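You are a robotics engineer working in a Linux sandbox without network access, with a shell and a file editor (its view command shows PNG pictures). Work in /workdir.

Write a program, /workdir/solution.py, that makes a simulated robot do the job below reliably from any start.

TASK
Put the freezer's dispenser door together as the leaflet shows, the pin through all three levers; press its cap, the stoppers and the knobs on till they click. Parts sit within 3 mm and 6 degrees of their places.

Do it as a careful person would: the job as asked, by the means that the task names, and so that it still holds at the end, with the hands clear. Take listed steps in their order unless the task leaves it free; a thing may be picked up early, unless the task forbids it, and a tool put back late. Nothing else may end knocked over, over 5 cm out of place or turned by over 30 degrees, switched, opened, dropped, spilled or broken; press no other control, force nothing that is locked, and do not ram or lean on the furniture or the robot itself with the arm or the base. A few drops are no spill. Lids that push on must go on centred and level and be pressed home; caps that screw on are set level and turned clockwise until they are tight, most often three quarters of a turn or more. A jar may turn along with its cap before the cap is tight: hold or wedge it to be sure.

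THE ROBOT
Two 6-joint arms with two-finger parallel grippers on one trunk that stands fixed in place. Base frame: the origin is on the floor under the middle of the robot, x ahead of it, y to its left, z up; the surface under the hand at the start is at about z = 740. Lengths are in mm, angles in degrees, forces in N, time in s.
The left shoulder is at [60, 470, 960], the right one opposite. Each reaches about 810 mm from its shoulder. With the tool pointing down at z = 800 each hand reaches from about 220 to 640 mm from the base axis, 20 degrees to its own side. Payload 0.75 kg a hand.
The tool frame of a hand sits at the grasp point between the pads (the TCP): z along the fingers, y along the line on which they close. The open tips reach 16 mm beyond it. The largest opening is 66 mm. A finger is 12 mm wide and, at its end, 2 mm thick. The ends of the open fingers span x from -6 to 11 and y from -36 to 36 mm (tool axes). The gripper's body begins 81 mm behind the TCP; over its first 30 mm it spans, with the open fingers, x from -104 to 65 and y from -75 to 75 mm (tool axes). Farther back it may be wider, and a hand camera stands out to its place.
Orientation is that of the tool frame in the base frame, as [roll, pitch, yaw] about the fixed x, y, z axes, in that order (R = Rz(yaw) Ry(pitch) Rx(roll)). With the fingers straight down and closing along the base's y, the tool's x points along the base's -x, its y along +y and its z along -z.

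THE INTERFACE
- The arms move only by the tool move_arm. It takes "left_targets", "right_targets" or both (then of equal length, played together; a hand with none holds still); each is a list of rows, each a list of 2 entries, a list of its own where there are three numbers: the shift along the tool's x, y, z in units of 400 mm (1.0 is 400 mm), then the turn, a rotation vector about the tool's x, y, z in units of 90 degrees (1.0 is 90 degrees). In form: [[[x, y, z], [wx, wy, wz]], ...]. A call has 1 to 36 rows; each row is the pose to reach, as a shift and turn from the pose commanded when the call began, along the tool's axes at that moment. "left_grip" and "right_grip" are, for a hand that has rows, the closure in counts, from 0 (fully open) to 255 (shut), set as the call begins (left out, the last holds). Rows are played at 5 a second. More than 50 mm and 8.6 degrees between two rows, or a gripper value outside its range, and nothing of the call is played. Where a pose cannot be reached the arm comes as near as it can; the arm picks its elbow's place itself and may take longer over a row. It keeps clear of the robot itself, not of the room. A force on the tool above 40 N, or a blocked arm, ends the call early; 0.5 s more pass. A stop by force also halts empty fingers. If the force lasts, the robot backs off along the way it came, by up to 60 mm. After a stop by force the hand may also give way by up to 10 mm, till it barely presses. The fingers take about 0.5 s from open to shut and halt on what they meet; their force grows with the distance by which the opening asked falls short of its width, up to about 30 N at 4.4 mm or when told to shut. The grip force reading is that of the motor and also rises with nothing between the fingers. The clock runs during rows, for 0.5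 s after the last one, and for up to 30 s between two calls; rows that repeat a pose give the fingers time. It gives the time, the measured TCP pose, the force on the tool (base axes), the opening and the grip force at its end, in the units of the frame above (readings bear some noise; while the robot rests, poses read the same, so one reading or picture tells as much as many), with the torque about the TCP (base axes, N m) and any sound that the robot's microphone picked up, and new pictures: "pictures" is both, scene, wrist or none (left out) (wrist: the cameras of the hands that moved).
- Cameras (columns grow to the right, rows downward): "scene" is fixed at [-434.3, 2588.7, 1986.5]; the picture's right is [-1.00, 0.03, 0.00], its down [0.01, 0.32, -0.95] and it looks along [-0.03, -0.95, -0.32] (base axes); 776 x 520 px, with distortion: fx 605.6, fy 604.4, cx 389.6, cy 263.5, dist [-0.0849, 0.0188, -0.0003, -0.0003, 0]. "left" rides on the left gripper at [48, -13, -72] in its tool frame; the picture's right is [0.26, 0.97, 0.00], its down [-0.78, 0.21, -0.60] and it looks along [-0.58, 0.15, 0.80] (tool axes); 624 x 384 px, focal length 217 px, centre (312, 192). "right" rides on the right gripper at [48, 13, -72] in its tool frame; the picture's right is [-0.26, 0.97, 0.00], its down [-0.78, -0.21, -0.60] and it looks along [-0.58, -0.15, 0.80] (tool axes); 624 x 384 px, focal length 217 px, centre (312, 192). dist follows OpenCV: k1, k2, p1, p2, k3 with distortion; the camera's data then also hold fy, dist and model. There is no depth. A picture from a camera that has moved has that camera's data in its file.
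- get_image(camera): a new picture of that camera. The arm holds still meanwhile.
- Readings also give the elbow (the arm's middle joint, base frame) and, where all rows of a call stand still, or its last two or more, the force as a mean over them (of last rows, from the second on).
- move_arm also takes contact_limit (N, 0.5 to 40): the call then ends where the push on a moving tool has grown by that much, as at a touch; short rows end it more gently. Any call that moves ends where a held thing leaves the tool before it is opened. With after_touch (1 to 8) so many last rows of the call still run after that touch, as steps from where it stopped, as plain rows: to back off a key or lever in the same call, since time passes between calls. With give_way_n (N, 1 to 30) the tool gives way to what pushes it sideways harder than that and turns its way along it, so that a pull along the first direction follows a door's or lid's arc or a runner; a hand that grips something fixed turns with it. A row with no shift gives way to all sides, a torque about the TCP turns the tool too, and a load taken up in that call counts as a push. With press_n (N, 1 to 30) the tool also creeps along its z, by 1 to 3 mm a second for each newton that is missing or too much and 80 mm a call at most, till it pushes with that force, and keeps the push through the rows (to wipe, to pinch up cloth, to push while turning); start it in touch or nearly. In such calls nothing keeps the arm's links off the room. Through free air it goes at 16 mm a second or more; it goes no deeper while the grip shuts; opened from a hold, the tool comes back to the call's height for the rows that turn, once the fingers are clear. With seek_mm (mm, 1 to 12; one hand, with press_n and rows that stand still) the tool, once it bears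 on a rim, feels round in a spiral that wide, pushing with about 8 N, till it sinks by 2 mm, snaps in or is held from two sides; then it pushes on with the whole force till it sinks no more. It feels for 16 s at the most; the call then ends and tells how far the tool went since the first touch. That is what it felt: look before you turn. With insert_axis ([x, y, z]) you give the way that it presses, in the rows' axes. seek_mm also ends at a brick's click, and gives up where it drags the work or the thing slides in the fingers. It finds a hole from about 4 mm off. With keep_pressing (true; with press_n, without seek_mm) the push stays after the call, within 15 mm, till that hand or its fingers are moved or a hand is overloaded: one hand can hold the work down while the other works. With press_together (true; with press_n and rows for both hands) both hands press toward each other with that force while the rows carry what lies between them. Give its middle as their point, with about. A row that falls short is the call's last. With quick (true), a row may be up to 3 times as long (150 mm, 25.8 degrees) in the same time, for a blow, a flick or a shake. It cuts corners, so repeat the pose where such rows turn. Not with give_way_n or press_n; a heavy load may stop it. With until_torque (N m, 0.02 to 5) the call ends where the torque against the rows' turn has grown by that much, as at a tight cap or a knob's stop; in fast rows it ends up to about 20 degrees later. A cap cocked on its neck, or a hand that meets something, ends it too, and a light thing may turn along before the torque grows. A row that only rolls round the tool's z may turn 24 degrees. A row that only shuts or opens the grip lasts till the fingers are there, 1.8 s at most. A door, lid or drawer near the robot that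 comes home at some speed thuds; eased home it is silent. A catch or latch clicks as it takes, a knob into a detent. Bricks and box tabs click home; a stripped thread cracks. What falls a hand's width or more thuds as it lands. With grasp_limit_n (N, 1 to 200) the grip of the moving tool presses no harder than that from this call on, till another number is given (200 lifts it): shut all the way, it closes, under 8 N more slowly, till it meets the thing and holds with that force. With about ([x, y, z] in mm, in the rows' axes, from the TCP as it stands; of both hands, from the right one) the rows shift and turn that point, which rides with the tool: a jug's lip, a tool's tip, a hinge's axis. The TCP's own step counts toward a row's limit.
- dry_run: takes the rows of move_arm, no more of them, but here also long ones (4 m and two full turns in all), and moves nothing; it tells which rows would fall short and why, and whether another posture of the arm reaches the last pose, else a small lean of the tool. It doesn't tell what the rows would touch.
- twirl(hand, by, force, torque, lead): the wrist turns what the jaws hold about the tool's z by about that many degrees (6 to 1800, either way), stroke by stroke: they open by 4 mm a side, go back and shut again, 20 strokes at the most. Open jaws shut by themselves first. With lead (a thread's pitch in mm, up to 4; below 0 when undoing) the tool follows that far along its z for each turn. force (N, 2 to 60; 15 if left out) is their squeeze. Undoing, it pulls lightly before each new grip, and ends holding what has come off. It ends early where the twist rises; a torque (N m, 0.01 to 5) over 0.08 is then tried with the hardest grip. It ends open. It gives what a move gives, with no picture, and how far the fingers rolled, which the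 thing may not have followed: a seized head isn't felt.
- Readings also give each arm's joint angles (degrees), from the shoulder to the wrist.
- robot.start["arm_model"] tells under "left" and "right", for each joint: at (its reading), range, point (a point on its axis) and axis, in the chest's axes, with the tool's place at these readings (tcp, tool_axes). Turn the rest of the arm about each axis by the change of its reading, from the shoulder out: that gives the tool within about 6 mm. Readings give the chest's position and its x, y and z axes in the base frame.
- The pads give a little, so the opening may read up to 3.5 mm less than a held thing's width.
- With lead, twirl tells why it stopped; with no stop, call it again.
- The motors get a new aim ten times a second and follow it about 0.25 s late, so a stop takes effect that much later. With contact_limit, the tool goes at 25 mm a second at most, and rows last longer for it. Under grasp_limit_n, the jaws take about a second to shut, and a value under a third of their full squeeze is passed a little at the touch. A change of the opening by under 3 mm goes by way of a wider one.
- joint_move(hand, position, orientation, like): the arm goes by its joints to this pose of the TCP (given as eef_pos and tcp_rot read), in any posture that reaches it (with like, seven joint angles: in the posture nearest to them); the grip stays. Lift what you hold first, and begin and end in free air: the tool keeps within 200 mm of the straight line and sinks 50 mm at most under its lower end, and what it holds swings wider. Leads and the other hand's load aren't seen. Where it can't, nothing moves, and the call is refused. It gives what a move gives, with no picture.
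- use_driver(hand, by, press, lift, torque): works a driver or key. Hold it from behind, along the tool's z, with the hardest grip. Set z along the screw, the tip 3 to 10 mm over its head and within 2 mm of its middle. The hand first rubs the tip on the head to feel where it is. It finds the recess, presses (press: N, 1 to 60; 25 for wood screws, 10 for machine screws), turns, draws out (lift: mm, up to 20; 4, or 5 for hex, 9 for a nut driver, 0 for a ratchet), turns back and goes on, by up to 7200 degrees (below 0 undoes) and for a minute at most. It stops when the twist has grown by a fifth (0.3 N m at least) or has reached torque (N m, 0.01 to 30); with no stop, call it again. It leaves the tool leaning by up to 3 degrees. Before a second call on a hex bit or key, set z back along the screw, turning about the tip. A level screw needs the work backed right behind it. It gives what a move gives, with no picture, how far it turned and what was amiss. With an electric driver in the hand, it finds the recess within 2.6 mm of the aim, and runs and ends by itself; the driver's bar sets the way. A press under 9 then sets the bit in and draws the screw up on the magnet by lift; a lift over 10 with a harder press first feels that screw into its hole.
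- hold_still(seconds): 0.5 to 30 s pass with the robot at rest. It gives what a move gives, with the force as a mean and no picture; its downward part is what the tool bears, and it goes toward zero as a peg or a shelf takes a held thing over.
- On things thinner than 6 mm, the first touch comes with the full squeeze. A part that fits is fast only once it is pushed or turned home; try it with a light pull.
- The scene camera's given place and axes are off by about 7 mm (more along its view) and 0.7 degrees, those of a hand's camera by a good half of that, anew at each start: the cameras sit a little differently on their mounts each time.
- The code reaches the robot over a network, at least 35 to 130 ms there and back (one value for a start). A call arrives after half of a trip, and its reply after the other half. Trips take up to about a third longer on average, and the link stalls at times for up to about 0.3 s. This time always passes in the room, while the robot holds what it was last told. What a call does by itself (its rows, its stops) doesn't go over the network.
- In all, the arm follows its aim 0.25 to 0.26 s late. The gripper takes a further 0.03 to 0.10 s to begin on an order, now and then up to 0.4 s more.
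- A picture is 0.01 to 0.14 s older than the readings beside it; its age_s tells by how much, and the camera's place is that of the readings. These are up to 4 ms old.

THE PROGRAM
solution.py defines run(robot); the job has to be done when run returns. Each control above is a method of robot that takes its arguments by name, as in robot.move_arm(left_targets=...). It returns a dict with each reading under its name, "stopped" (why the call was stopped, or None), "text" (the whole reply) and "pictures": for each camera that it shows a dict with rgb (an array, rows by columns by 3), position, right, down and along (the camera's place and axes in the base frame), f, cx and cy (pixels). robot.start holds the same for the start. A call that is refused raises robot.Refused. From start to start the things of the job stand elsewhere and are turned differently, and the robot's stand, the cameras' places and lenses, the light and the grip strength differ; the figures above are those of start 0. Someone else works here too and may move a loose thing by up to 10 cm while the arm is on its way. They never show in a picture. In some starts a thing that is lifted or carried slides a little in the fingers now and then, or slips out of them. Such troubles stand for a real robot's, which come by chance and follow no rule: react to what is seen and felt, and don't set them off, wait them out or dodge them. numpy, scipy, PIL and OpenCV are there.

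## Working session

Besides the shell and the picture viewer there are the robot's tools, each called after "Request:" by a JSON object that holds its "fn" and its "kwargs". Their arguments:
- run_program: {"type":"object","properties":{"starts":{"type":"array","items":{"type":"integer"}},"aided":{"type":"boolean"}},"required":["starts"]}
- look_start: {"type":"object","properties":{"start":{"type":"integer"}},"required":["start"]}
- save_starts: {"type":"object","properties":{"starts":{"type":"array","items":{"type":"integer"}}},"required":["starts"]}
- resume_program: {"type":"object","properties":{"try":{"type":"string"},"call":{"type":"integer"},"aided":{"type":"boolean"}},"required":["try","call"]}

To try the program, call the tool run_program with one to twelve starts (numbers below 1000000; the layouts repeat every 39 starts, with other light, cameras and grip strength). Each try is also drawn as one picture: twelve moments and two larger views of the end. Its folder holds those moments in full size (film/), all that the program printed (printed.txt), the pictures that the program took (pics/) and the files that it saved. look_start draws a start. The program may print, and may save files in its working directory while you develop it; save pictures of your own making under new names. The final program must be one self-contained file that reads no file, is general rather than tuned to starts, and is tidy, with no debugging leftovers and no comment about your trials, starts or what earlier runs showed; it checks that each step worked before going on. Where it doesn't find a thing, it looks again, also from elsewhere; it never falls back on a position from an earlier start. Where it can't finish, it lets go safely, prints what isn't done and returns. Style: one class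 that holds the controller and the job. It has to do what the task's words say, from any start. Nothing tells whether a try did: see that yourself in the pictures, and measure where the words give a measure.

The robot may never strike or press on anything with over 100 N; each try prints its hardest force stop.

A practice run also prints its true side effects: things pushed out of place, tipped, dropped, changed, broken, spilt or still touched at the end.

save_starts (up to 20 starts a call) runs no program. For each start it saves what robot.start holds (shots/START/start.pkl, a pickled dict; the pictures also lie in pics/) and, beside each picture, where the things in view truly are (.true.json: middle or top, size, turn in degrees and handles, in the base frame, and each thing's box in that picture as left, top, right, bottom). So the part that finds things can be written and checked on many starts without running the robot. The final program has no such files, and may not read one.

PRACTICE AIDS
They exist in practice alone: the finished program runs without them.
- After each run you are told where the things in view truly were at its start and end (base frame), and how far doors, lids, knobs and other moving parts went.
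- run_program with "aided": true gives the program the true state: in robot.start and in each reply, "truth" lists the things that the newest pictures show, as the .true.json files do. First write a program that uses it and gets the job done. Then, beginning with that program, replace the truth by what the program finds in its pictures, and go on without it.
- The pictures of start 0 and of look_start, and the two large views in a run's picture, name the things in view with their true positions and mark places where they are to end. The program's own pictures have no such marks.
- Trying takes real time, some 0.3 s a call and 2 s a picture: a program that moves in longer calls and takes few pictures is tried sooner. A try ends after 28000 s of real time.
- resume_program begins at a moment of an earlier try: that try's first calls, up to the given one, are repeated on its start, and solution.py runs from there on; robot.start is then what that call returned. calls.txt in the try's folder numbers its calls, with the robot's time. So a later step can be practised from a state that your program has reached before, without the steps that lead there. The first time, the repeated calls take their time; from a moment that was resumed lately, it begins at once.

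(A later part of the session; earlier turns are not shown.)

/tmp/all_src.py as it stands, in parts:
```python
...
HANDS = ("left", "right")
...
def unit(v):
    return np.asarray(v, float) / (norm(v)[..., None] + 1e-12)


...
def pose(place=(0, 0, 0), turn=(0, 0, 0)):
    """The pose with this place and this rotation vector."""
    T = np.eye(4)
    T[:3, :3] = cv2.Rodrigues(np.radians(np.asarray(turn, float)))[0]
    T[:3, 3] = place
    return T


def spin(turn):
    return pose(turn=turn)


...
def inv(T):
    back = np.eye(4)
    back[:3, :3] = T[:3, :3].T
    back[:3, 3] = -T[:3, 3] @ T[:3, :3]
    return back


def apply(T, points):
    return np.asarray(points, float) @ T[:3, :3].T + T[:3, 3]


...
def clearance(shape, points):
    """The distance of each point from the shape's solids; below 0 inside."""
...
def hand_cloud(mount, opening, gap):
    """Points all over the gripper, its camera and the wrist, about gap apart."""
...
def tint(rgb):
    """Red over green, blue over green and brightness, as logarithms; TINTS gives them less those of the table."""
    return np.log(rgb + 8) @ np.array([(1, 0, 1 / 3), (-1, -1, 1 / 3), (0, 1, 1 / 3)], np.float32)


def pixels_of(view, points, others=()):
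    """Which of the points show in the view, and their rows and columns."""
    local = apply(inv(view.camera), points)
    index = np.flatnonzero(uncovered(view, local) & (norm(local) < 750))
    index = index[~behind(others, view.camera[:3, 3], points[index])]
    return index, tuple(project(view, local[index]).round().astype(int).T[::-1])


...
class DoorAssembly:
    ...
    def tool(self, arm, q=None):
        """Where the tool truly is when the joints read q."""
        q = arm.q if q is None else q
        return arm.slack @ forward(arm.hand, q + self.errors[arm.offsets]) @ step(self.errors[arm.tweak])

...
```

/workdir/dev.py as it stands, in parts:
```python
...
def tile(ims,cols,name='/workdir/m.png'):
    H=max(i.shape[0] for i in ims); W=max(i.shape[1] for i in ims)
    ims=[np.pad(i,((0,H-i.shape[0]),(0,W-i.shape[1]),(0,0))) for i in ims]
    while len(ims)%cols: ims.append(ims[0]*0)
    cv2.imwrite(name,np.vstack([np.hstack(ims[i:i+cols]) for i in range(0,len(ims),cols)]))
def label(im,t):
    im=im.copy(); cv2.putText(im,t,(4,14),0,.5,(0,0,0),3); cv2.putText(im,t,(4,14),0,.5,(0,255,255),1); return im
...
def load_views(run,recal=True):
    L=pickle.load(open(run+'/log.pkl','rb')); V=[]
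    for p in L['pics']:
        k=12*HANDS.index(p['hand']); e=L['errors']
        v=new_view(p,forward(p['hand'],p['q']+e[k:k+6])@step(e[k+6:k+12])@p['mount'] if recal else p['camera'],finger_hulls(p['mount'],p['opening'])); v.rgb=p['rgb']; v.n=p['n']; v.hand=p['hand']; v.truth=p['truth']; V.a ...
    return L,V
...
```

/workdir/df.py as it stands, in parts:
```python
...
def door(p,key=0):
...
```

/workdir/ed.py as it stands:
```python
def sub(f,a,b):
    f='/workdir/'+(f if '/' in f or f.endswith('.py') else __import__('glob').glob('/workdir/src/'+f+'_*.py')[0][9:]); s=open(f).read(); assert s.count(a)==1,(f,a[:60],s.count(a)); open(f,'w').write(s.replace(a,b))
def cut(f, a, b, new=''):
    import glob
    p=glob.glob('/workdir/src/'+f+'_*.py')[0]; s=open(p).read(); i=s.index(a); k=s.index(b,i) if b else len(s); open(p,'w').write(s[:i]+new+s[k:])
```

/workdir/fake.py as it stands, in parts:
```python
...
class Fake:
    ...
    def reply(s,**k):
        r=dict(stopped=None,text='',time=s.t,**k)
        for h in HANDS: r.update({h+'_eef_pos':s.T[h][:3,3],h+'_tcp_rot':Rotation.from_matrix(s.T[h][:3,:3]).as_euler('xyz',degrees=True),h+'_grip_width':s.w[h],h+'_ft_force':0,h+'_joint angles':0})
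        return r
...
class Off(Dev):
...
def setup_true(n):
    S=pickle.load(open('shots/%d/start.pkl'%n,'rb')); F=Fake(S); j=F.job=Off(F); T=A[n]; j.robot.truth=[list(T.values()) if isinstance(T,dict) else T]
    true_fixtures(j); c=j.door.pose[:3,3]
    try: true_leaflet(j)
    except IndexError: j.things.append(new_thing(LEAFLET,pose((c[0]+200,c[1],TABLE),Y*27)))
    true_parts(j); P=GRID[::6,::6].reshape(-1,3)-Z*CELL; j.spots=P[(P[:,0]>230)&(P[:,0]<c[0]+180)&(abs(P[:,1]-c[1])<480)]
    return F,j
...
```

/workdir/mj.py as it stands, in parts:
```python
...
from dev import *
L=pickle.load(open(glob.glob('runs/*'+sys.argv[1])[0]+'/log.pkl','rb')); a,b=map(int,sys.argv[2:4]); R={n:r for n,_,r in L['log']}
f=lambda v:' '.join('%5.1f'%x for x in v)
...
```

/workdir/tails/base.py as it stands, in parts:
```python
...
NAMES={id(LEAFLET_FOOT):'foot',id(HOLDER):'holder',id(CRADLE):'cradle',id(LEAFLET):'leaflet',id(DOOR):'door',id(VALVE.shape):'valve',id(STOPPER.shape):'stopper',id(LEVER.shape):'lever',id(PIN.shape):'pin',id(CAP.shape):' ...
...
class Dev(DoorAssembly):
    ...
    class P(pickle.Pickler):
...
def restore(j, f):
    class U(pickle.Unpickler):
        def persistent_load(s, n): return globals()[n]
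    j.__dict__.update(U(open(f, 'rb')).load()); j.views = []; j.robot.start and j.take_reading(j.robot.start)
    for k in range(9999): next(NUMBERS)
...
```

```bash
cd /workdir; cat > blk4.py <<'E'
# blk4.py RUN CP N...: model gap of the hand at logged calls
import sys; A_=sys.argv[1:]; sys.argv=['x']
from fake import *
d=glob.glob('runs/*'+A_[0])[0]; L=pickle.load(open(d+'/log.pkl','rb'))
S=pickle.load(open('shots/%d/start.pkl'%(int(d.split('start')[-1])%39),'rb')); F=Fake(S); j=F.job=Off(F); restore(j,glob.glob(d+'/cp_'+A_[1]+'*')[0])
for n in map(int,A_[2:]):
    m=[m for m in L['moves'] if m['n']==n][0]; arm=j.arms[HANDS.index(m['hand'])]; arm.slack=np.eye(4); w=[r for k,_,r in L['log'] if k==n][0][arm.hand+'_grip_width']
    for name,q in (('got',m['q']),('want',m['path'][-1])):
        T=j.tool(arm,q); P=hand_cloud(arm.mount,w,3); W=apply(T,P); out=[]
        for t in j.things:
            c=clearance(t.shape,apply(inv(t.pose),W)); k=c.argmin()
            if c[k]<20: out.append('%s %.1f tool%s door%s'%(NAMES.get(id(t.shape),'b'),c[k],P[k].round(),(W[k]-j.door.pose[:3,3]).round()))
        print(n,name,(T[:3,3]-j.door.pose[:3,3]).round(),out)
E
OMP_NUM_THREADS=1 python blk4.py 027_start104 map_349 313 314 395 396 437; grep "^\[30[5-9]\]\|^\[39[0-9]\]\|^\[38[0-9]\]\|^\[37[0-9]\]\|^\[8[0-5]\]\|^\[7[0-9]\]" runs/027_start104/notes.txt | grep -v " door " | cut -c1-130
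```

```text
313 got [ 84.  93. -44.] ['door 7.2 tool[ 20. -39. -40.] door[ 39. 127. -28.]', 'b 1.8 tool[ 10. -15.   9.] door[ 70.  91. -58.]']
313 want [ 80.  94. -57.] ['door 3.2 tool[-32. -42. -50.] door[37. 95.  1.]', 'b 5.7 tool[  9. -15.  11.] door[ 65.  92. -72.]']
314 got [ 85.  92. -40.] ['door 7.2 tool[ 20. -39. -40.] door[ 39. 126. -24.]', 'b 3.8 tool[  9. -15.  14.] door[ 71.  87. -57.]']
314 want [ 84.  93. -44.] ['door 7.2 tool[ 20. -39. -40.] door[ 39. 127. -28.]', 'b 1.8 tool[ 10. -15.   9.] door[ 70.  91. -58.]']
395 got [ 83. 121. -45.] ['door 5.5 tool[ 18. -35. -30.] door[ 37. 127. -28.]', 'b 15.0 tool[-16. -75. -79.] door[  6. 101.  31.]', 'b 0.7 tool[ -3. -17.  16.] door[ 75. 102. -57.]']
395 want [ 77. 119. -56.] ['door 1.2 tool[ 17. -33. -25.] door[ 34. 123. -43.]', 'b 5.5 tool[-21. -75. -79.] door[ 3. 95. 23.]', 'b 2.5 tool[ -3. -15.  16.] door[ 70. 102. -69.]']
396 got [ 83. 121. -45.] ['door 5.1 tool[ 18. -36. -32.] door[ 35. 127. -27.]', 'b 15.0 tool[-16. -75. -79.] door[  6. 101.  31.]', 'b 0.5 tool[ -3. -17.  16.] door[ 75. 102. -57.]']
396 want [ 77. 119. -56.] ['door 1.4 tool[ 17. -33. -25.] door[ 34. 123. -43.]', 'b 5.5 tool[-21. -75. -79.] door[ 3. 95. 23.]', 'b 2.4 tool[ -3. -15.  16.] door[ 70. 102. -69.]']
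437 got [ 78. 120. -57.] ['door 9.6 tool[-24. -36. -33.] door[ 41. 128. -17.]', 'b 8.0 tool[-3. 15. 16.] door[ 93. 106. -66.]']
437 want [ 77. 119. -57.] ['door 9.2 tool[-24. -36. -33.] door[ 41. 128. -17.]', 'b 7.4 tool[-3. 15. 16.] door[ 92. 106. -65.]']
[79] SWEEP [-2.1 -1.7 -1.7]
[80] SWEEP [-2.5 -0.6 -1.5]
[81] SWEEP [-1.2  0.7 -1.8]
[82] SWEEP [-0.3 -0.4 -2. ]
[85] fit red 0.0 0.0 0.0 [0. 0. 0. 0. 0. 0.]
[85] RELAY [665.7 466.9 739.6] up 1.0
[305] fit red 0.61 46.97 0.05 [-0.  -0.   0.3 -0.   0.2  0. ]
[305] RESULT left stopper [-0.  -0.   0.3 -0.   0.2  0. ] True
[305] PLAN red left 19.14 [597.9  58.1] tilt 39.97 lean 0.01 head -72.0 gap 4.98 [-8.9 27.5 34.5]
[308] fit red 0.5 78.88 7.24 [ -1.8 -10.1  -0.9   0.   -0.   -0. ]
[308] PLAN red left 25.46 [596.1  47.9] tilt 39.93 lean 0.02 head -80.0 gap 2.87 [-5.  28.4 34.5]
[373] SWEEP [-0.8  0.6 -2.3]
[374] SWEEP [-0.7  0.2 -1.3]
[375] SWEEP [-0.6  0.2 -0.9]
[376] SWEEP [-0.8  0.3 -0.6]
[379] fit red 0.0 0.0 0.0 [0. 0. 0. 0. 0. 0.]
[379] RELAY [ 377.7 -133.1  739.6] up 1.0
[381] fit steel 0.61 206.81 1.35 [-0.1 -0.9 -4.2 -0.3  0.1  2.9]
[383] push 0 8.77 [-3.3, 6.1, -0.7] [ 0.6 -0.7  8.8]
[384] push 0 6.78 [0.3, 0.3, 0.0] [-0.1 -0.4  6.8]
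[385] push 0 4.72 [-1.9, 2.4, 1.8] [-0.5  0.2  4.7]
[386] push 0 4.59 [-3.5, 5.1, 3.2] [-0.5 -0.1  4.6]
[389] PLAN red left 11.85 [595.7  82. ] tilt 29.99 lean 0.02 head -56.0 gap 11.43 [-12.6  18.6  39. ]
[392] fit red 0.55 77.93 6.57 [-2.1 -9.1 -1.2  0.  -0.   0. ]
[397] GRIP 30.4 [-7.8  6.  -9.5 -0.3 -1.2 -0.5] [-2.9, 2.0, -0.6] [-34.2  58.2  50.4 -15.1  39.5  32. ]
[398] RECOVER
```

```bash
cd /workdir; export OMP_NUM_THREADS=1; cat cv.py | head -12; python - <<'E'
from dev import *
L,V=load_views('runs/027_start104')
ims=[]
for v in V:
    if v.n in (745,746,747,748,749,750,757,758,769,770,771,777,789,790,791,797,955,956,957,963,799,800,801,802) or 741<v.n<803 or 950<v.n<966:
        ims.append(label(cv2.resize(v.rgb[::-1,::-1,::-1][60:340,160:460].copy(),(375,350)),str(v.n)))
print(len(ims)); tile(ims[:16],4)
E
grep "^\[7[4-9][0-9]\]\|^\[9[56][0-9]\]" runs/027_start104/notes.txt | grep fit | cut -c1-100; grep "^\[431\]" runs/027_start104/notes.txt | grep "knob" | cut -c1-120
```

```text
# cv.py RUN x y z [n]: crops round a point from the best views
from dev import *
L,V=load_views(glob.glob('runs/*'+sys.argv[1])[0]); P=np.array(list(map(float,sys.argv[2:5]))); ims=[]; half=float(sys.argv[6]) if len(sys.argv)>6 else 70
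for v in sorted(V,key=lambda v:norm(v.camera[:3,3]-P)):
    l=apply(inv(v.camera),P[None])
    if uncovered(v,l)[0]:
        c=project(v,l)[0]; r=v.f*half/l[0,2]; M=np.array([[-r/160,0,c[0]+r],[0,-r/160,c[1]+r]])
        ims.append(label(cv2.warpAffine(v.rgb[:,:,::-1].copy(),M,(320,320),flags=cv2.WARP_INVERSE_MAP|cv2.INTER_CUBIC),'%d %s %d'%(v.n,v.hand,norm(l[0]))))
tile(ims[:int(sys.argv[5]) if len(sys.argv)>5 else 8],4)
11
[741] fit steel 0.6 114.86 0.36 [-0.1 -0.3 -0.1  0.1 -0.5 -0.1]
[741] fit pink 0.56 83.47 0.05 [ 0.  -0.1 -0.5 -0.1  0.1  0. ]
[744] fit brown 0.56 63.35 0.2 [-0.1  0.6  0.1  0.1 -0.1  0.4]
[758] fit brown 0.48 34.66 12.58 [-0.9  2.3 -5.5  4.  -1.2 -0.1]
[758] fit brown 0.58 35.24 8.75 [-1.5  2.5 -4.1  8.  -3.1  0. ]
[760] fit brown 0.59 34.26 0.22 [-0.1  0.1  0.5  0.1 -0.1  0. ]
[769] fit brown 0.52 56.48 5.01 [ 0.4  8.7  0.3  0.2 -0.1 -0.2]
[777] fit brown 0.51 43.47 0.83 [-0.5 -0.3  1.9  1.1 -0.1 -0.1]
[779] fit brown 0.49 43.98 0.31 [-0.2  0.   0.1  0.2  0.1 -0.1]
[789] fit brown 0.42 78.82 0.67 [-1.7 -0.2 -0.9  0.2  0.4  0. ]
[797] fit brown 0.34 59.02 1.89 [-1.8 -2.3 -1.2  1.6  0.3  0.2]
[797] fit brown 0.39 64.39 2.38 [2.  5.  3.5 2.4 0.5 0.4]
[799] fit steel 0.59 67.57 0.1 [ 0.1 -0.  -0.2  0.1  0.2 -0. ]
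[799] fit brown 0.37 64.4 0.34 [ 0.   0.2 -0.1  0.3  0.2  0.1]
[799] fit brown 0.38 65.18 0.5 [ 0.2  0.8 -0.   2.4 -0.4  0.2]
[955] fit brown 0.51 81.2 0.72 [ 0.3 -0.2  0.9  0.  -0.2  0.1]
[963] fit brown 0.54 73.0 0.41 [ 0.8  0.2  1.5  0.4 -1.   0.1]
[967] fit steel 0.58 263.69 1.95 [ 0.6  0.6 -0.7 -0.2 -0.5  0.1]
[967] fit brown 0.48 132.65 1.97 [-1.9  0.1 -3.8  0.3  3.4  0.1]
[431]    cand knob [ 614.9 -138.6  739.9] 1.0 0.56 0.57 179.85 0.25
[431]  BEST knob 0.57
[431]    cand knob [ 674.4 -102.5  739.9] 1.0 0.61 0.62 174.6 0.53
[431]  BEST knob 0.62
[431]    cand knob [ 611.  -391.5  781.1] -1.0 0.67 0.68 218.55 1.62
[431]    cand knob [ 611.7 -391.9  740.2] 1.0 0.68 0.68 227.93 0.12
[431]  BEST knob 0.68
[431] FOUND door(516,-46) leaf(740,36) foot(740,36) bloc(784,-624) hold(544,-305) crad(394,-282) stop(593,74) pin(393,-1
```

View /workdir/m.png

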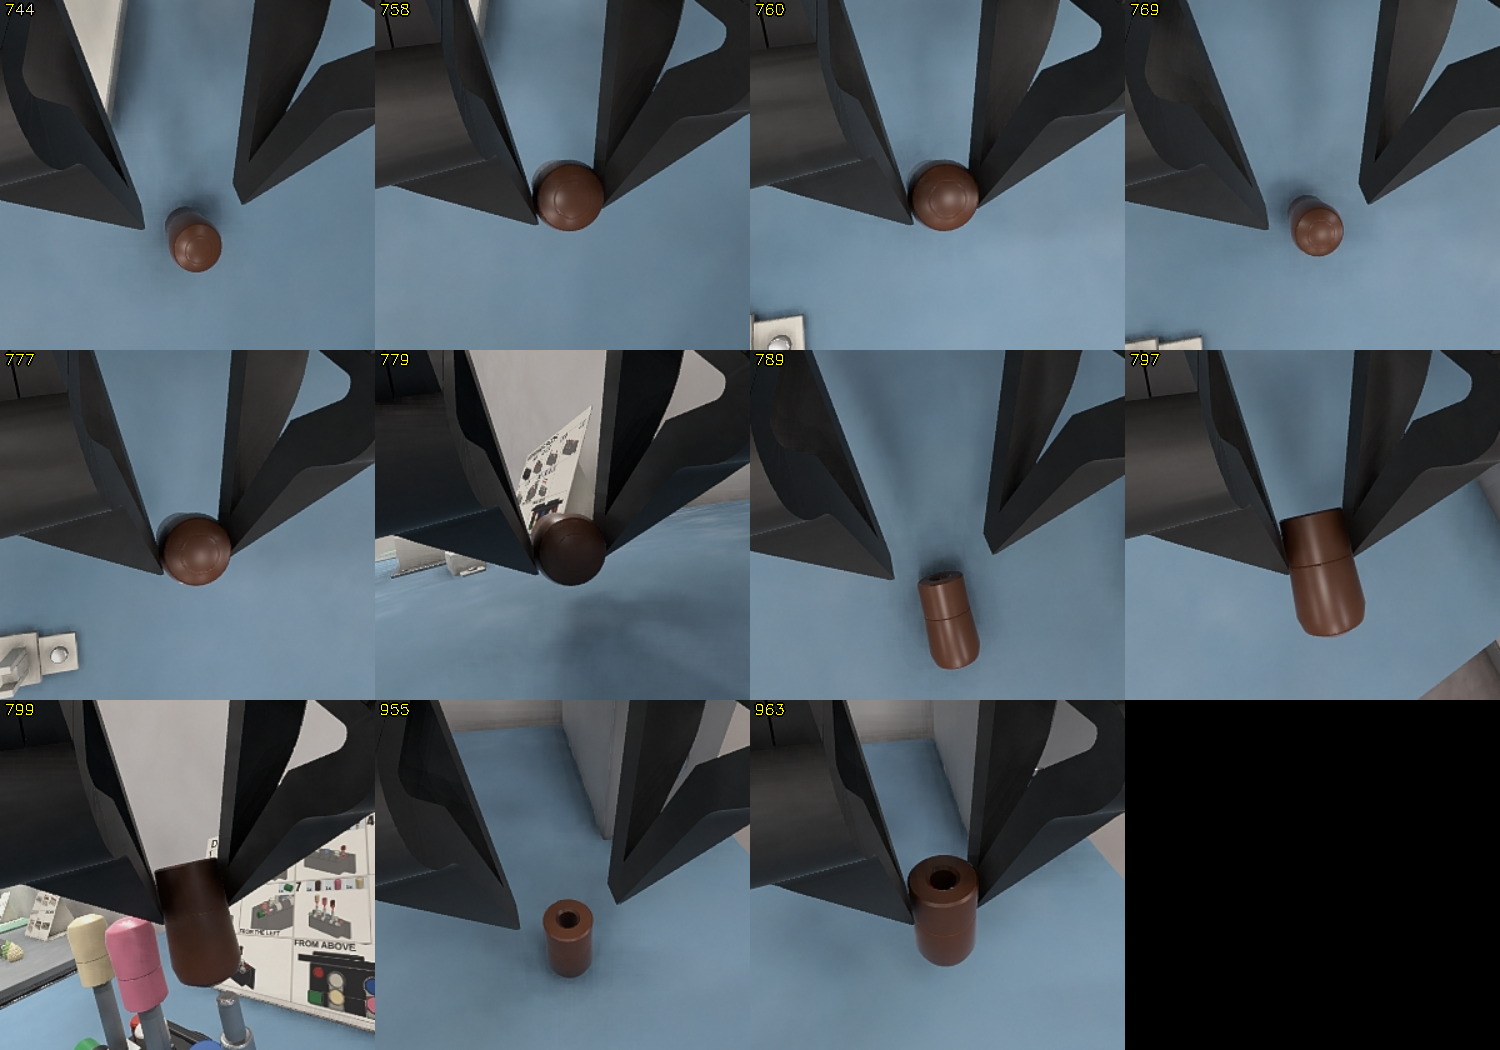

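```bash
cd /workdir; rm -rf src_bak7; cp -r src src_bak7; cat > /tmp/e6.py <<'E'
from ed import sub, cut
# hole check
sub('d', '''def label_views(views):''', '''def reversed_end(views, part, others):
    """Whether the dark hole of a cap or a knob shows at the other end than its pose says."""
    rings = np.array([apply(spin(Z * angle), X * radius) for radius in (1.8, 7.3) for angle in range(0, 360, 45)])
    total = 0
    for view, sign in itertools.product(views, (-1, 1)):
        points = apply(part.pose, part.middle + Z * sign * part.half[2] + rings)
        facing = sign * unit(view.camera[:3, 3] - points[0]) @ part.pose[:3, 2]
        index, pixels = pixels_of(view, points, others)
        if facing > 0.3 and len(index) == len(points):
            hole, face = np.median(tint(view.image[pixels])[:, 2].reshape(2, -1), axis=1)
            total += sign * facing * np.clip(face - hole - 0.2, -0.15, 0.3)
    return total


def label_views(views):''')
E
PYTHONPATH=$PYTHONPATH:/workdir python /tmp/e6.py; cat dev.py | head -60; cat ft.py
```

```text
import pickle,glob,sys,time
from scipy.optimize import least_squares
_s=''.join(open(_f).read() for _f in sorted(glob.glob('/workdir/src/[a-y]_*.py'))); open('/tmp/all_src.py','w').write(_s); exec(compile(_s,'/tmp/all_src.py','exec'))
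np.set_printoptions(suppress=True,linewidth=200,precision=2)
def read_pose(r,h):
    T=pose(r[h+'_eef_pos']); T[:3,:3]=Rotation.from_euler('xyz',r[h+'_tcp_rot'],degrees=True).as_matrix(); return T
def given(pic):
    T=pose(pic['position']); T[:3,:3]=Rotation.from_matrix(np.array([pic['right'],pic['down'],pic['along']]).T).as_matrix(); return T
def draw(view,items,sc=2,box=None,mask=False,gamma=.7):
    im=cv2.resize(np.clip(getattr(view,'rgb',view.image),0,255).astype(np.uint8)[:,:,::-1],None,fx=sc,fy=sc,interpolation=cv2.INTER_CUBIC)
    im=(255*(im/255.)**gamma).astype(np.uint8)
    for k,(sh,T) in enumerate(items):
        e=visible(view,sh,T,[new_thing(*o) for j,o in enumerate(items) if j!=k])
        for p in e.pixel: cv2.circle(im,tuple(((p+.5)*sc*16-8).astype(int)),10,[(0,255,0),(0,0,255),(0,255,255),(255,0,255)][k%4],-1,cv2.LINE_AA,4)
    if mask: cv2.drawContours(im,cv2.findContours(cv2.resize(view.mask.astype(np.uint8),im.shape[1::-1],interpolation=0),cv2.RETR_LIST,1)[0],-1,(255,0,255),1)
    im=cv2.rotate(im,cv2.ROTATE_180)
    return im if box is None else im[int(box[1]*sc):int(box[3]*sc),int(box[0]*sc):int(box[2]*sc)]
def tile(ims,cols,name='/workdir/m.png'):
    H=max(i.shape[0] for i in ims); W=max(i.shape[1] for i in ims)
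    ims=[np.pad(i,((0,H-i.shape[0]),(0,W-i.shape[1]),(0,0))) for i in ims]
    while len(ims)%cols: ims.append(ims[0]*0)
    cv2.imwrite(name,np.vstack([np.hstack(ims[i:i+cols]) for i in range(0,len(ims),cols)]))
def label(im,t):
    im=im.copy(); cv2.putText(im,t,(4,14),0,.5,(0,0,0),3); cv2.putText(im,t,(4,14),0,.5,(0,255,255),1); return im
def bundle(build,P,free,views,Ts,sigs=(1.5,1,.7,.7),prior=(.01,)*6,psig=3.,eps=.05,groups=None):
    """shape parameters + one pose per group of views; build(P,view)"""
    P=dict(P); Ts=[T.copy() for T in Ts]; P0=dict(P); T0=[T.copy() for T in Ts]; m=len(free); N=m+6*len(Ts); groups=groups or list(range(len(views)))
    for sig in sigs:
        for it in range(2):
            H=np.zeros((N,N)); g=np.zeros(N); stat=[]; cache={}
            for j,v in zip(groups,views):
                key=getattr(v,'key',0)
                if key not in cache: cache[key]=build(P,key),[build({**P,k:P[k]+eps},key) for k in free]
                sh,alt=cache[key]; T=Ts[j]; e=visible(v,sh,T)
                if len(e.index)<5: continue
                miss,w=match_edges(v,e,sig); sure=w; w=w*e.weight; S=inv(v.camera)@T; eye=inv(S)[:3,3]; J=np.zeros((len(miss),N))
                for k,a in enumerate(alt):
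                    if len(a.edges)==len(sh.edges): J[:,k]=np.clip(((project(v,apply(S,outline(a,eye)[0][e.index]))-e.pixel)*e.normal).sum(1)/eps,-10,10)
                J[:,m+6*j:m+6*j+6]=np.einsum('ni,nij->nj',e.normal,e.motion)
                H+=J.T@(J*w[:,None]); g+=J.T@(w*miss); stat.append((len(w),w.sum()/e.weight.sum(),np.sqrt((w*miss**2).sum()/w.sum())))
            pw=np.r_[np.full(m,1/psig**2),np.tile(prior,len(Ts))]
            x0=np.r_[[P0[k]-P[k] for k in free],np.concatenate([offset(inv(T)@t0) for T,t0 in zip(Ts,T0)])]
            d=np.linalg.solve(H+np.diag(pw),g+pw*x0)
            for k,x in zip(free,d): P[k]+=x
            Ts=[T@step(d[m+6*j:][:6]) for j,T in enumerate(Ts)]
    return P,Ts,np.array(stat)
def load_views(run,recal=True):
    L=pickle.load(open(run+'/log.pkl','rb')); V=[]
    for p in L['pics']:
        k=12*HANDS.index(p['hand']); e=L['errors']
        v=new_view(p,forward(p['hand'],p['q']+e[k:k+6])@step(e[k+6:k+12])@p['mount'] if recal else p['camera'],finger_hulls(p['mount'],p['opening'])); v.rgb=p['rgb']; v.n=p['n']; v.hand=p['hand']; v.truth=p['truth']; V.append(v)
    return L,V
def ortho(v,z=740,box=(100,1000,-800,700),res=2):
    x,y=np.meshgrid(np.arange(box[1],box[0],-res),np.arange(box[3],box[2],-res),indexing='ij'); P=apply(inv(v.camera),np.stack([x,y,0*x+z],-1)); px=project(v,P)
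    return sample(v,px)*uncovered(v,P.reshape(-1,3)).reshape(x.shape)[...,None]
# offline finder test on picture logs
from dev import *
exec(open('tails/base.py').read())
import os
class Off(DoorAssembly):
    def __init__(s,L):
        s.things,s.sightings,s.views=[],[],[]; s.steps=leaflet_steps(); s.door=None; s.errors,s.covariance=np.zeros(len(DOUBT)),np.diag(DOUBT**2); s.notes=[]
        s.left,s.right=s.arms=[Record(hand=h,mount=[p['mount'] for p in L['pics'] if p['hand']==h][0],slack=np.eye(4),offsets=slice(12*k,12*k+6),tweak=slice(12*k+6,12*k+12),held=None) for k,h in enumerate(HANDS)]
    def note(s,*a): s.notes.append(' '.join(str(round(float(x),2)) if isinstance(x,(float,np.floating)) else str(x) for x in a))
    def add(s,p):
        arm=s.arms[HANDS.index(p['hand'])]; v=s.view_of(arm,p,p['q'],p['opening']); arm.opening=p['opening']; s.views.append(v); return v
import dev
NAMES={id(LEAFLET_FOOT):'foot',id(HOLDER):'holder',id(CRADLE):'cradle',id(LEAFLET):'leaflet',id(DOOR):'door',id(VALVE.shape):'valve',id(STOPPER.shape):'stopper',id(LEVER.shape):'lever',id(PIN.shape):'pin',id(CAP.shape):'cap',id(KNOB.shape):'knob'}
dev.NAMES=NAMES
def plan_view(j):
    bare,taken,top=j.dbg[:3]; im=np.dstack([bare*255]*3).astype(np.uint8); im[taken]=(0,0,160); im[~top]//=2
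    if len(j.dbg)>3: im[j.dbg[3]]=(255,0,255)
    im=cv2.resize(im,None,fx=2,fy=2,interpolation=0); px=lambda P:((P[:,:2]-GRID[0,0,:2])/CELL*2+1)[:,::-1].round().astype(np.int32)
    for t in j.things: cv2.polylines(im,[cv2.convexHull(px(apply(t.pose,cloud(t.shape,50))))],True,(0,200,0),1)
    for p in px(j.spots): cv2.circle(im,tuple(p),1,(255,100,0),-1)
    return im[::-1,::-1].copy()
def compare(j,TH):
    out=[]; used=set()
    for t in TH:
        c=[f for f in j.things if f.shape is t.shape and (t.kind is KNOB or f.colour==t.colour or not t.kind)]
        f=min(c,key=lambda f:norm(apply(f.pose,f.middle)-apply(t.pose,t.middle)),default=None); nm=NAMES[id(t.shape)]
        if f is None: out.append('MISS '+nm); continue
        used.add(f.number); d=norm(apply(f.pose,f.middle)-apply(t.pose,t.middle)); ax=0 if t.kind is LEVER or not t.kind else 2; a=between(f.pose[:3,ax],t.pose[:3,ax]); a=min(a,180-a) if not t.kind else a
        out.append('%s%s%.0f'%('BAD ' if d>8 or a>10 else '',nm[:2],d)+('/%.0f'%a if a>2 else ''))
    out+=['EXTRA %s %s %s'%(NAMES.get(id(f.shape),'block'),f.pose[:2,3].round(),(f.half*2).round()) for f in j.things[1:] if f.number not in used and f.seat is None and f.shape is not LEAFLET_FOOT]
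    return ' '.join(out)
if __name__=='__main__':
  ims=[]
  for run in sys.argv[1:]:
    L=pickle.load(open(glob.glob('runs/*'+run)[0]+'/log.pkl','rb')); L['pics']=L['pics'][:24]; j=Off(L); t0=time.time()
    for p in L['pics'][:14]: j.add(p)
    cache='/tmp/ft_%s.pkl'%run; t1=t0
    if os.path.exists(cache):
        j.errors,j.door_guess,j.left.mount,j.right.mount=pickle.load(open(cache,'rb')); j.door=new_thing(DOOR,j.door_guess@step(j.errors[-6:])); j.things=[j.door]; j.views=[]
        for p in L['pics']: j.add(p)
    else:
        for arm in j.arms: arm.mount=pose(np.array([48,-13*SIDE[arm.hand],-72])-arm.mount[:3,3])@arm.mount; j.fit_mount(arm)
        j.notes=[]; ok=j.find_door(); t1=time.time()
        for p in L['pics'][14:24]: j.sight_door(j.add(p))
        pickle.dump((j.errors,j.door_guess,j.left.mount,j.right.mount),open(cache,'wb'))
    t2=time.time(); j.find_things(); T=Record(robot=Record(truth=[p['truth'] for p in L['pics']]),things=[],steps=leaflet_steps()); true_parts(T); true_leaflet(T)
    print(run,compare(j,T.things),'| %.0f %.0f %.0f s'%(t1-t0,t2-t1,time.time()-t2),flush=True); ims.append(label(plan_view(j),run))
    print('    ',*[n.split()[1][:2]+n.split()[2] for n in j.notes if 'BEST' in n],j.notes[0])
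    open('/tmp/ft_%s.txt'%run,'w').write('\n'.join(j.notes)); pickle.dump([(NAMES[id(t.shape)],apply(t.pose,t.middle),t.pose) for t in T.things],open('/tmp/ft_%s.tr'%run,'wb'))
    pickle.dump(dict(things=[(NAMES.get(id(t.shape)),t.shape if id(t.shape) not in NAMES else None,t.pose,t.colour) for t in j.things],spots=j.spots,errors=j.errors,mounts=[a.mount for a in j.arms]),open('/workdir/maps/%s.pkl'%run,'wb'))
    if os.environ.get('DBG'): print('\n'.join(j.notes))
  tile(ims,min(2,len(ims)),os.environ.get('OUT','m.png'))
```

```bash
cd /workdir && ls && wc -l src/*.py && cat src/a_geo.py src/b_shape.py
```

```text
__pycache__
allp.pkl
ba0.pkl
ba0.py
blk.py
blk2.py
blk3.py
blk4.py
build.py
cal.pkl
cal2.pkl
cov.py
crop.py
cs.py
cv.py
cv2_.py
dev.py
df.py
doorfit.pkl
doorfit.py
dp.pkl
dump.py
ed.py
ev.py
fake.py
ff.py
fingerfit.py
fl.py
fp.pkl
fr.py
ft.py
fv.py
gm.py
hf.py
hg.py
hg2.py
hg3.py
hold.py
hs.py
hs2.py
kin0.py
kin1.py
lag.py
lay.png
lay.py
lb.py
lib.py
m.png
m0.png
m1.png
m2.png
maps
mask_left.png
mask_right.png
mj.py
mont.py
mv.py
mv2.py
p0.txt
p1.txt
partfit.py
pics
plan0.py
plan1.py
plot.py
pt.py
runs
shots
solution.py
src
src_bak1
src_bak2
src_bak3
src_bak4
src_bak5
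src_bak6
src_bak7
start0
sv.py
sw.py
sx.py
t.py
tab.py
tails
tb.py
v
vis.py
zc.py
   167 src/a_geo.py
   114 src/b_shape.py
   243 src/c_parts.py
   274 src/d_see.py
   314 src/e_move.py
   155 src/f_find.py
   185 src/g_plan.py
   296 src/h_skill.py
   120 src/i_job.py
    49 src/j_main.py
     4 src/z_run.py
  1921 total
import itertools
from contextlib import contextmanager
from types import SimpleNamespace as Record

import cv2
import numpy as np
from scipy.spatial import ConvexHull
from scipy.spatial.transform import Rotation

# Lengths are in mm, angles in degrees, poses are 4 x 4 matrices.
HANDS = ("left", "right")
SIDE = {"left": 1, "right": -1}
TABLE = 740.0
EYE = X, Y, Z = np.eye(3)


# ---------------------------------------------------------------- poses

def norm(v):
    return np.linalg.norm(v, axis=-1)


def unit(v):
    return np.asarray(v, float) / (norm(v)[..., None] + 1e-12)


def ranked(values):
    """The indices of an array's values, from the smallest up."""
    return zip(*np.unravel_index(np.argsort(values, axis=None), values.shape))


def pose(place=(0, 0, 0), turn=(0, 0, 0)):
    """The pose with this place and this rotation vector."""
    T = np.eye(4)
    T[:3, :3] = cv2.Rodrigues(np.radians(np.asarray(turn, float)))[0]
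    T[:3, 3] = place
    return T


def spin(turn):
    return pose(turn=turn)


def step(six):
    return pose(six[:3], six[3:])


def offset(T):
    """The six numbers that step() turns into this pose."""
    return np.r_[T[:3, 3], Rotation.from_matrix(T[:3, :3]).as_rotvec(degrees=True)]


def inv(T):
    back = np.eye(4)
    back[:3, :3] = T[:3, :3].T
    back[:3, 3] = -T[:3, 3] @ T[:3, :3]
    return back


def apply(T, points):
    return np.asarray(points, float) @ T[:3, :3].T + T[:3, 3]


def between(a, b):
    """The angle between two directions."""
    return np.degrees(np.arccos(np.clip(unit(a) @ unit(b), -1, 1)))


def swing(a, b):
    """The smallest rotation that takes direction a to direction b."""
    return spin(unit(np.cross(a, b)) * between(a, b))


def bearing(v):
    return np.degrees(np.arctan2(v[1], v[0]))


def leaning(place, heading, tilt):
    """A tool that points down, leaning toward the heading, with its camera underneath."""
    return pose(place, Z * heading) @ spin(Y * (180 - tilt))


def spread_about(T, deviations):
    """The covariance of a step() of a thing that is so uncertain in the frame T, which is given in its own."""
    R = T[:3, :3]
    root = np.block([[R, np.radians(np.cross(T[:3, 3], R.T).T)], [np.zeros((3, 3)), R]]) * deviations
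    return root @ root.T


def read_pose(reply, hand):
    T = pose(reply[hand + "_eef_pos"])
    T[:3, :3] = Rotation.from_euler("xyz", reply[hand + "_tcp_rot"], degrees=True).as_matrix()
    return T


def camera_pose(picture):
    axes = np.transpose([picture["right"], picture["down"], picture["along"]])
    return pose(picture["position"], Rotation.from_matrix(axes).as_rotvec(degrees=True))


# ---------------------------------------------------------------- the arm

UPPER_ARM, FOREARM, HAND = (59.55, 0, 300.0), 300.0, 199.7
LOWEST_AIM = 69.85                                      # of the shoulder, which sags a little farther
JOINT_RANGE = np.array([(-170, 170), (-95, 71), (17, 165), (-165, 165), (6, 121), (-168, 168)], float)


def shoulder(hand):
    return np.array([60.0, 470.0 * SIDE[hand], 960.0])


def joint_frames(hand, q):
    """The frames of the six joints and, last, of the tool."""
    links = (shoulder(hand), (0, 0, 0), UPPER_ARM, Z * FOREARM, (0, 0, 0), (0, 0, 0))
    frames = [np.eye(4)]
    for link, axis, angle in zip(links, (Z, Y, Y, Z, Y, Z), q):
        frames.append(frames[-1] @ pose(link, axis * angle))
    return frames[1:] + [frames[-1] @ pose(Z * HAND)]


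def forward(hand, q):
    return joint_frames(hand, q)[-1]


def jacobian(hand, q):
    """Shift (mm) and turn (radians) of the tool for a radian of each joint, in base axes."""
    *joints, tool = joint_frames(hand, q)
    axes = np.array([T[:3, k] for T, k in zip(joints, (2, 1, 1, 2, 1, 2))])
    return np.vstack([np.cross(axes, [tool[:3, 3] - T[:3, 3] for T in joints]).T, axes.T])


def inverse(hand, T):
    """Joint angles for a tool pose, or for many; out of reach they are those of the stretched arm."""
    wrist = T[..., :3, 3] - T[..., :3, 2] * HAND - shoulder(hand)
    upper, crank, span = norm(UPPER_ARM), np.arctan2(UPPER_ARM[0], UPPER_ARM[2]), norm(wrist)
    bend, lift = np.arccos(np.clip([(span**2 - upper**2 - FOREARM**2) / (2 * upper * FOREARM),
                                    (span**2 + upper**2 - FOREARM**2) / (2 * upper * span)], -1, 1))
    waist, slope = np.arctan2(wrist[..., 1], wrist[..., 0]), np.arccos(wrist[..., 2] / span) - lift
    forearm = Rotation.from_euler("ZY", np.stack([waist, slope + bend], -1).reshape(-1, 2))
    M = forearm.inv().as_matrix().reshape(*span.shape, 3, 3) @ T[..., :3, :3]
    return np.degrees(np.stack([waist, slope - crank, bend + crank, np.arctan2(M[..., 1, 2], M[..., 0, 2]),
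                                np.arccos(M[..., 2, 2].clip(-1, 1)), np.arctan2(M[..., 2, 1], -M[..., 2, 0])], -1))


def joint_margin(q):
    return np.minimum(q - JOINT_RANGE[:, 0], JOINT_RANGE[:, 1] - q).min(-1)


def raised(q, angle):
    """The posture with the shoulder lifted by the angle and the hand pitched back by as much."""
    lifted = q + np.array([0, -1, 0, 0, np.cos(np.radians(q[3])), 0]) * angle
    return lifted.clip(np.minimum(JOINT_RANGE[:, 0], q), np.maximum(JOINT_RANGE[:, 1], q))


def joint_line(hand, a, b, pace):
    """Postures from a (left out) to b, with the tool's steps about pace mm long at the most."""
    turn = np.abs(b - a)
    length = norm(forward(hand, b)[:3, 3] - forward(hand, a)[:3, 3]) + 1.5 * turn[3:].sum()
    count = int(np.ceil(max(length / pace, turn.max() * 5 / pace)))
    return [a + (b - a) * (k + 1) / count for k in range(count)]


def lag_terms(q, ways):
    """A joint rests off its aim by a weighted sum of these: sag, and friction against its way; both grow with the reach."""
    upper, fore = np.radians([q[1], q[1] + q[2]])
    reach = (3 * (UPPER_ARM[0] * np.cos(upper) + UPPER_ARM[2] * np.sin(upper)) + 2 * FOREARM * np.sin(fore)) / 1000
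    return np.column_stack([np.ones(6), np.full(6, reach), -ways, -ways * reach])


# ---------------------------------------------------------------- shapes

MANTLE, RIM = -2, 2


def new_shape():
    """A shape is a set of edge samples, for finding it in pictures, and of solids (boxes and rods)."""
    return Record(edges=np.zeros((0, 14)), boxes=[], rods=[])


def add_edge(shape, points, tangent, normal, arc=0.7, fillet=0, crease=False, dark=False, weight=1):
    """An edge shows where the sight line grazes it within arc (a cosine) of its normal; a crease shows from in
    front too. A dark edge is darker inside than outside. An arc of MANTLE marks points on a turned body's axis,
    one of RIM a hole's rim."""
    columns = [np.broadcast_to(v, (len(points), 3)) for v in (points, tangent, normal)]
    columns += [np.broadcast_to(v, len(points)) for v in (arc, fillet, crease, dark, weight)]
    shape.edges = np.vstack([shape.edges, np.column_stack(columns)])


def spaced(a, b, gap):
    count = max(2, int(norm(np.subtract(b, a)) / gap))
    return a + np.outer((np.arange(count) + 0.5) / count, np.subtract(b, a))


def add_line(shape, a, b, normal, gap=3, **kind):
    add_edge(shape, spaced(a, b, gap), unit(np.subtract(b, a)), unit(normal), **kind)


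def add_ring(shape, centre, axis, radius, slope, span=(0, 360), **kind):
    """A round edge; slope is its normal as (outward, along the axis)."""
    count = int(np.clip(3 * radius, 12, 36) * (span[1] - span[0]) / 360)
    angles = np.radians(span[0] + (span[1] - span[0]) * (np.arange(count) + 0.5) / count)
    out = np.outer(np.cos(angles), EYE[axis - 2]) + np.outer(np.sin(angles), EYE[axis - 1])
    add_edge(shape, centre + out * radius, np.cross(EYE[axis], out), unit(out * slope[0] + EYE[axis] * slope[1]), **kind)


def add_lathe(shape, profile, centre=(0, 0, 0), axis=2, gap=1.5):
    """A turned body; the profile lists (radius, height) from the bottom's rim to the top's."""
    corners = np.array([(0, profile[0][1]), *profile, (0, profile[-1][1])], float)
    ways = unit(np.diff(corners, axis=0))
    normals, along = ways[:, ::-1] * (1, -1), EYE[axis]
    for k in range(1, len(corners) - 1):
        (r0, h0), (r1, h1) = corners[k], corners[k + 1]
        if h1 - h0 > 2.5:
            r, h = spaced(corners[k], corners[k + 1], gap).T
            for sign in (1, -1):
                add_edge(shape, centre + np.outer(h, along), sign * along, along * (r0 - r1) / (h1 - h0), MANTLE, r)
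        if h1 > h0:
            shape.rods.append((np.array(centre, float), axis, min(r0, r1), h0 - 0.36, h1 + 0.36))
        if normals[k - 1] @ ways[k] < -0.02:
            slope = unit(normals[k - 1] + normals[k])
            arc = slope @ normals[k]
            add_ring(shape, centre + along * h0, axis, r0, slope, arc=arc, crease=arc < 0.8, weight=min(1, r0 / 7))


def add_box(shape, a, b, without=(), fillet=0, gap=3, **kind):
    """A box between two corners; without names the faces, as (axis, sign), whose edges are left out."""
    low, high = np.minimum(a, b).astype(float), np.maximum(a, b).astype(float)
    shape.boxes.append((low, high, fillet))
    for k, u, v in itertools.product(range(3), (-1, 1), (-1, 1)):
        i, j = (k + 1) % 3, (k + 2) % 3
        if (i, u) not in without and (j, v) not in without:
            normal = EYE[i] * u + EYE[j] * v
            start = np.where(normal > 0, high - fillet, low + fillet)
            add_line(shape, start, np.where(EYE[k] > 0, high - fillet, start), normal, gap, fillet=fillet, **kind)


def outline(shape, eye):
    """Where the edges are as seen from the eye, their outward normals, which of them show and which are dark."""
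    points, tangent, normal = shape.edges[:, :3], shape.edges[:, 3:6], shape.edges[:, 6:9]
    arc, radius, crease, dark = shape.edges[:, 9:13].T
    sight = eye - points
    across = sight - tangent * (sight * tangent).sum(1)[:, None]
    distance, across = norm(across) + 1e-9, unit(across)
    mantle, plain = arc == MANTLE, np.abs(arc) <= 1
    out = np.cross(tangent, across)
    out[plain] *= np.sign((out * normal).sum(1))[plain, None]
    back = np.clip((radius - mantle * (normal * sight).sum(1)) / distance, -1, 1)[:, None]
    out = out * np.sqrt(1 - back**2) + across * back
    grazed = mantle | ((out * normal).sum(1) > arc)
    faced = (crease > 0) & ~grazed & ((across * normal).sum(1) > 0)
    out[faced & plain] = normal[faced & plain]
    return points + out * radius[:, None], out, grazed | faced, dark * (grazed | ~plain)


def hides(shape, eye, points, shrink):
    """Which of the points lie behind the shape's solids."""
    rays = points - eye
    rays[np.abs(rays) < 1e-6] = 1e-6
    hidden = np.zeros(len(points), bool)
    for low, high, fillet in shape.boxes:
        inset = shrink + 0.35 * fillet
        a, b = (low + inset - eye) / rays, (high - inset - eye) / rays
        hidden |= np.minimum(a, b).max(1).clip(0) < np.maximum(a, b).min(1).clip(max=1)
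    for centre, axis, radius, h0, h1 in shape.rods:
        origin, flat = eye - centre, 1 - EYE[axis]
        square, dot = rays**2 @ flat, rays @ (origin * flat)
        root = np.sqrt(np.maximum(dot**2 - square * (origin**2 @ flat - (radius - shrink)**2), 0))
        a, b = (h0 + shrink - origin[axis]) / rays[:, axis], (h1 - shrink - origin[axis]) / rays[:, axis]
        hidden |= (np.maximum((-dot - root) / square, np.minimum(a, b)).clip(0)
                   < np.minimum((-dot + root) / square, np.maximum(a, b)).clip(max=1))
    return hidden


def clearance(shape, points):
    """The distance of each point from the shape's solids; below 0 inside."""
    gaps = [np.abs(points - (low + high) / 2) - (high - low) / 2 for low, high, _ in shape.boxes]
    for centre, axis, radius, h0, h1 in shape.rods:
        local = points - centre
        gaps.append(np.column_stack([norm(local * (1 - EYE[axis])) - radius,
                                     np.abs(local[:, axis] - (h0 + h1) / 2) - (h1 - h0) / 2]))
    return np.min([norm(gap.clip(0)) + gap.max(1).clip(max=0) for gap in gaps], axis=0)
```

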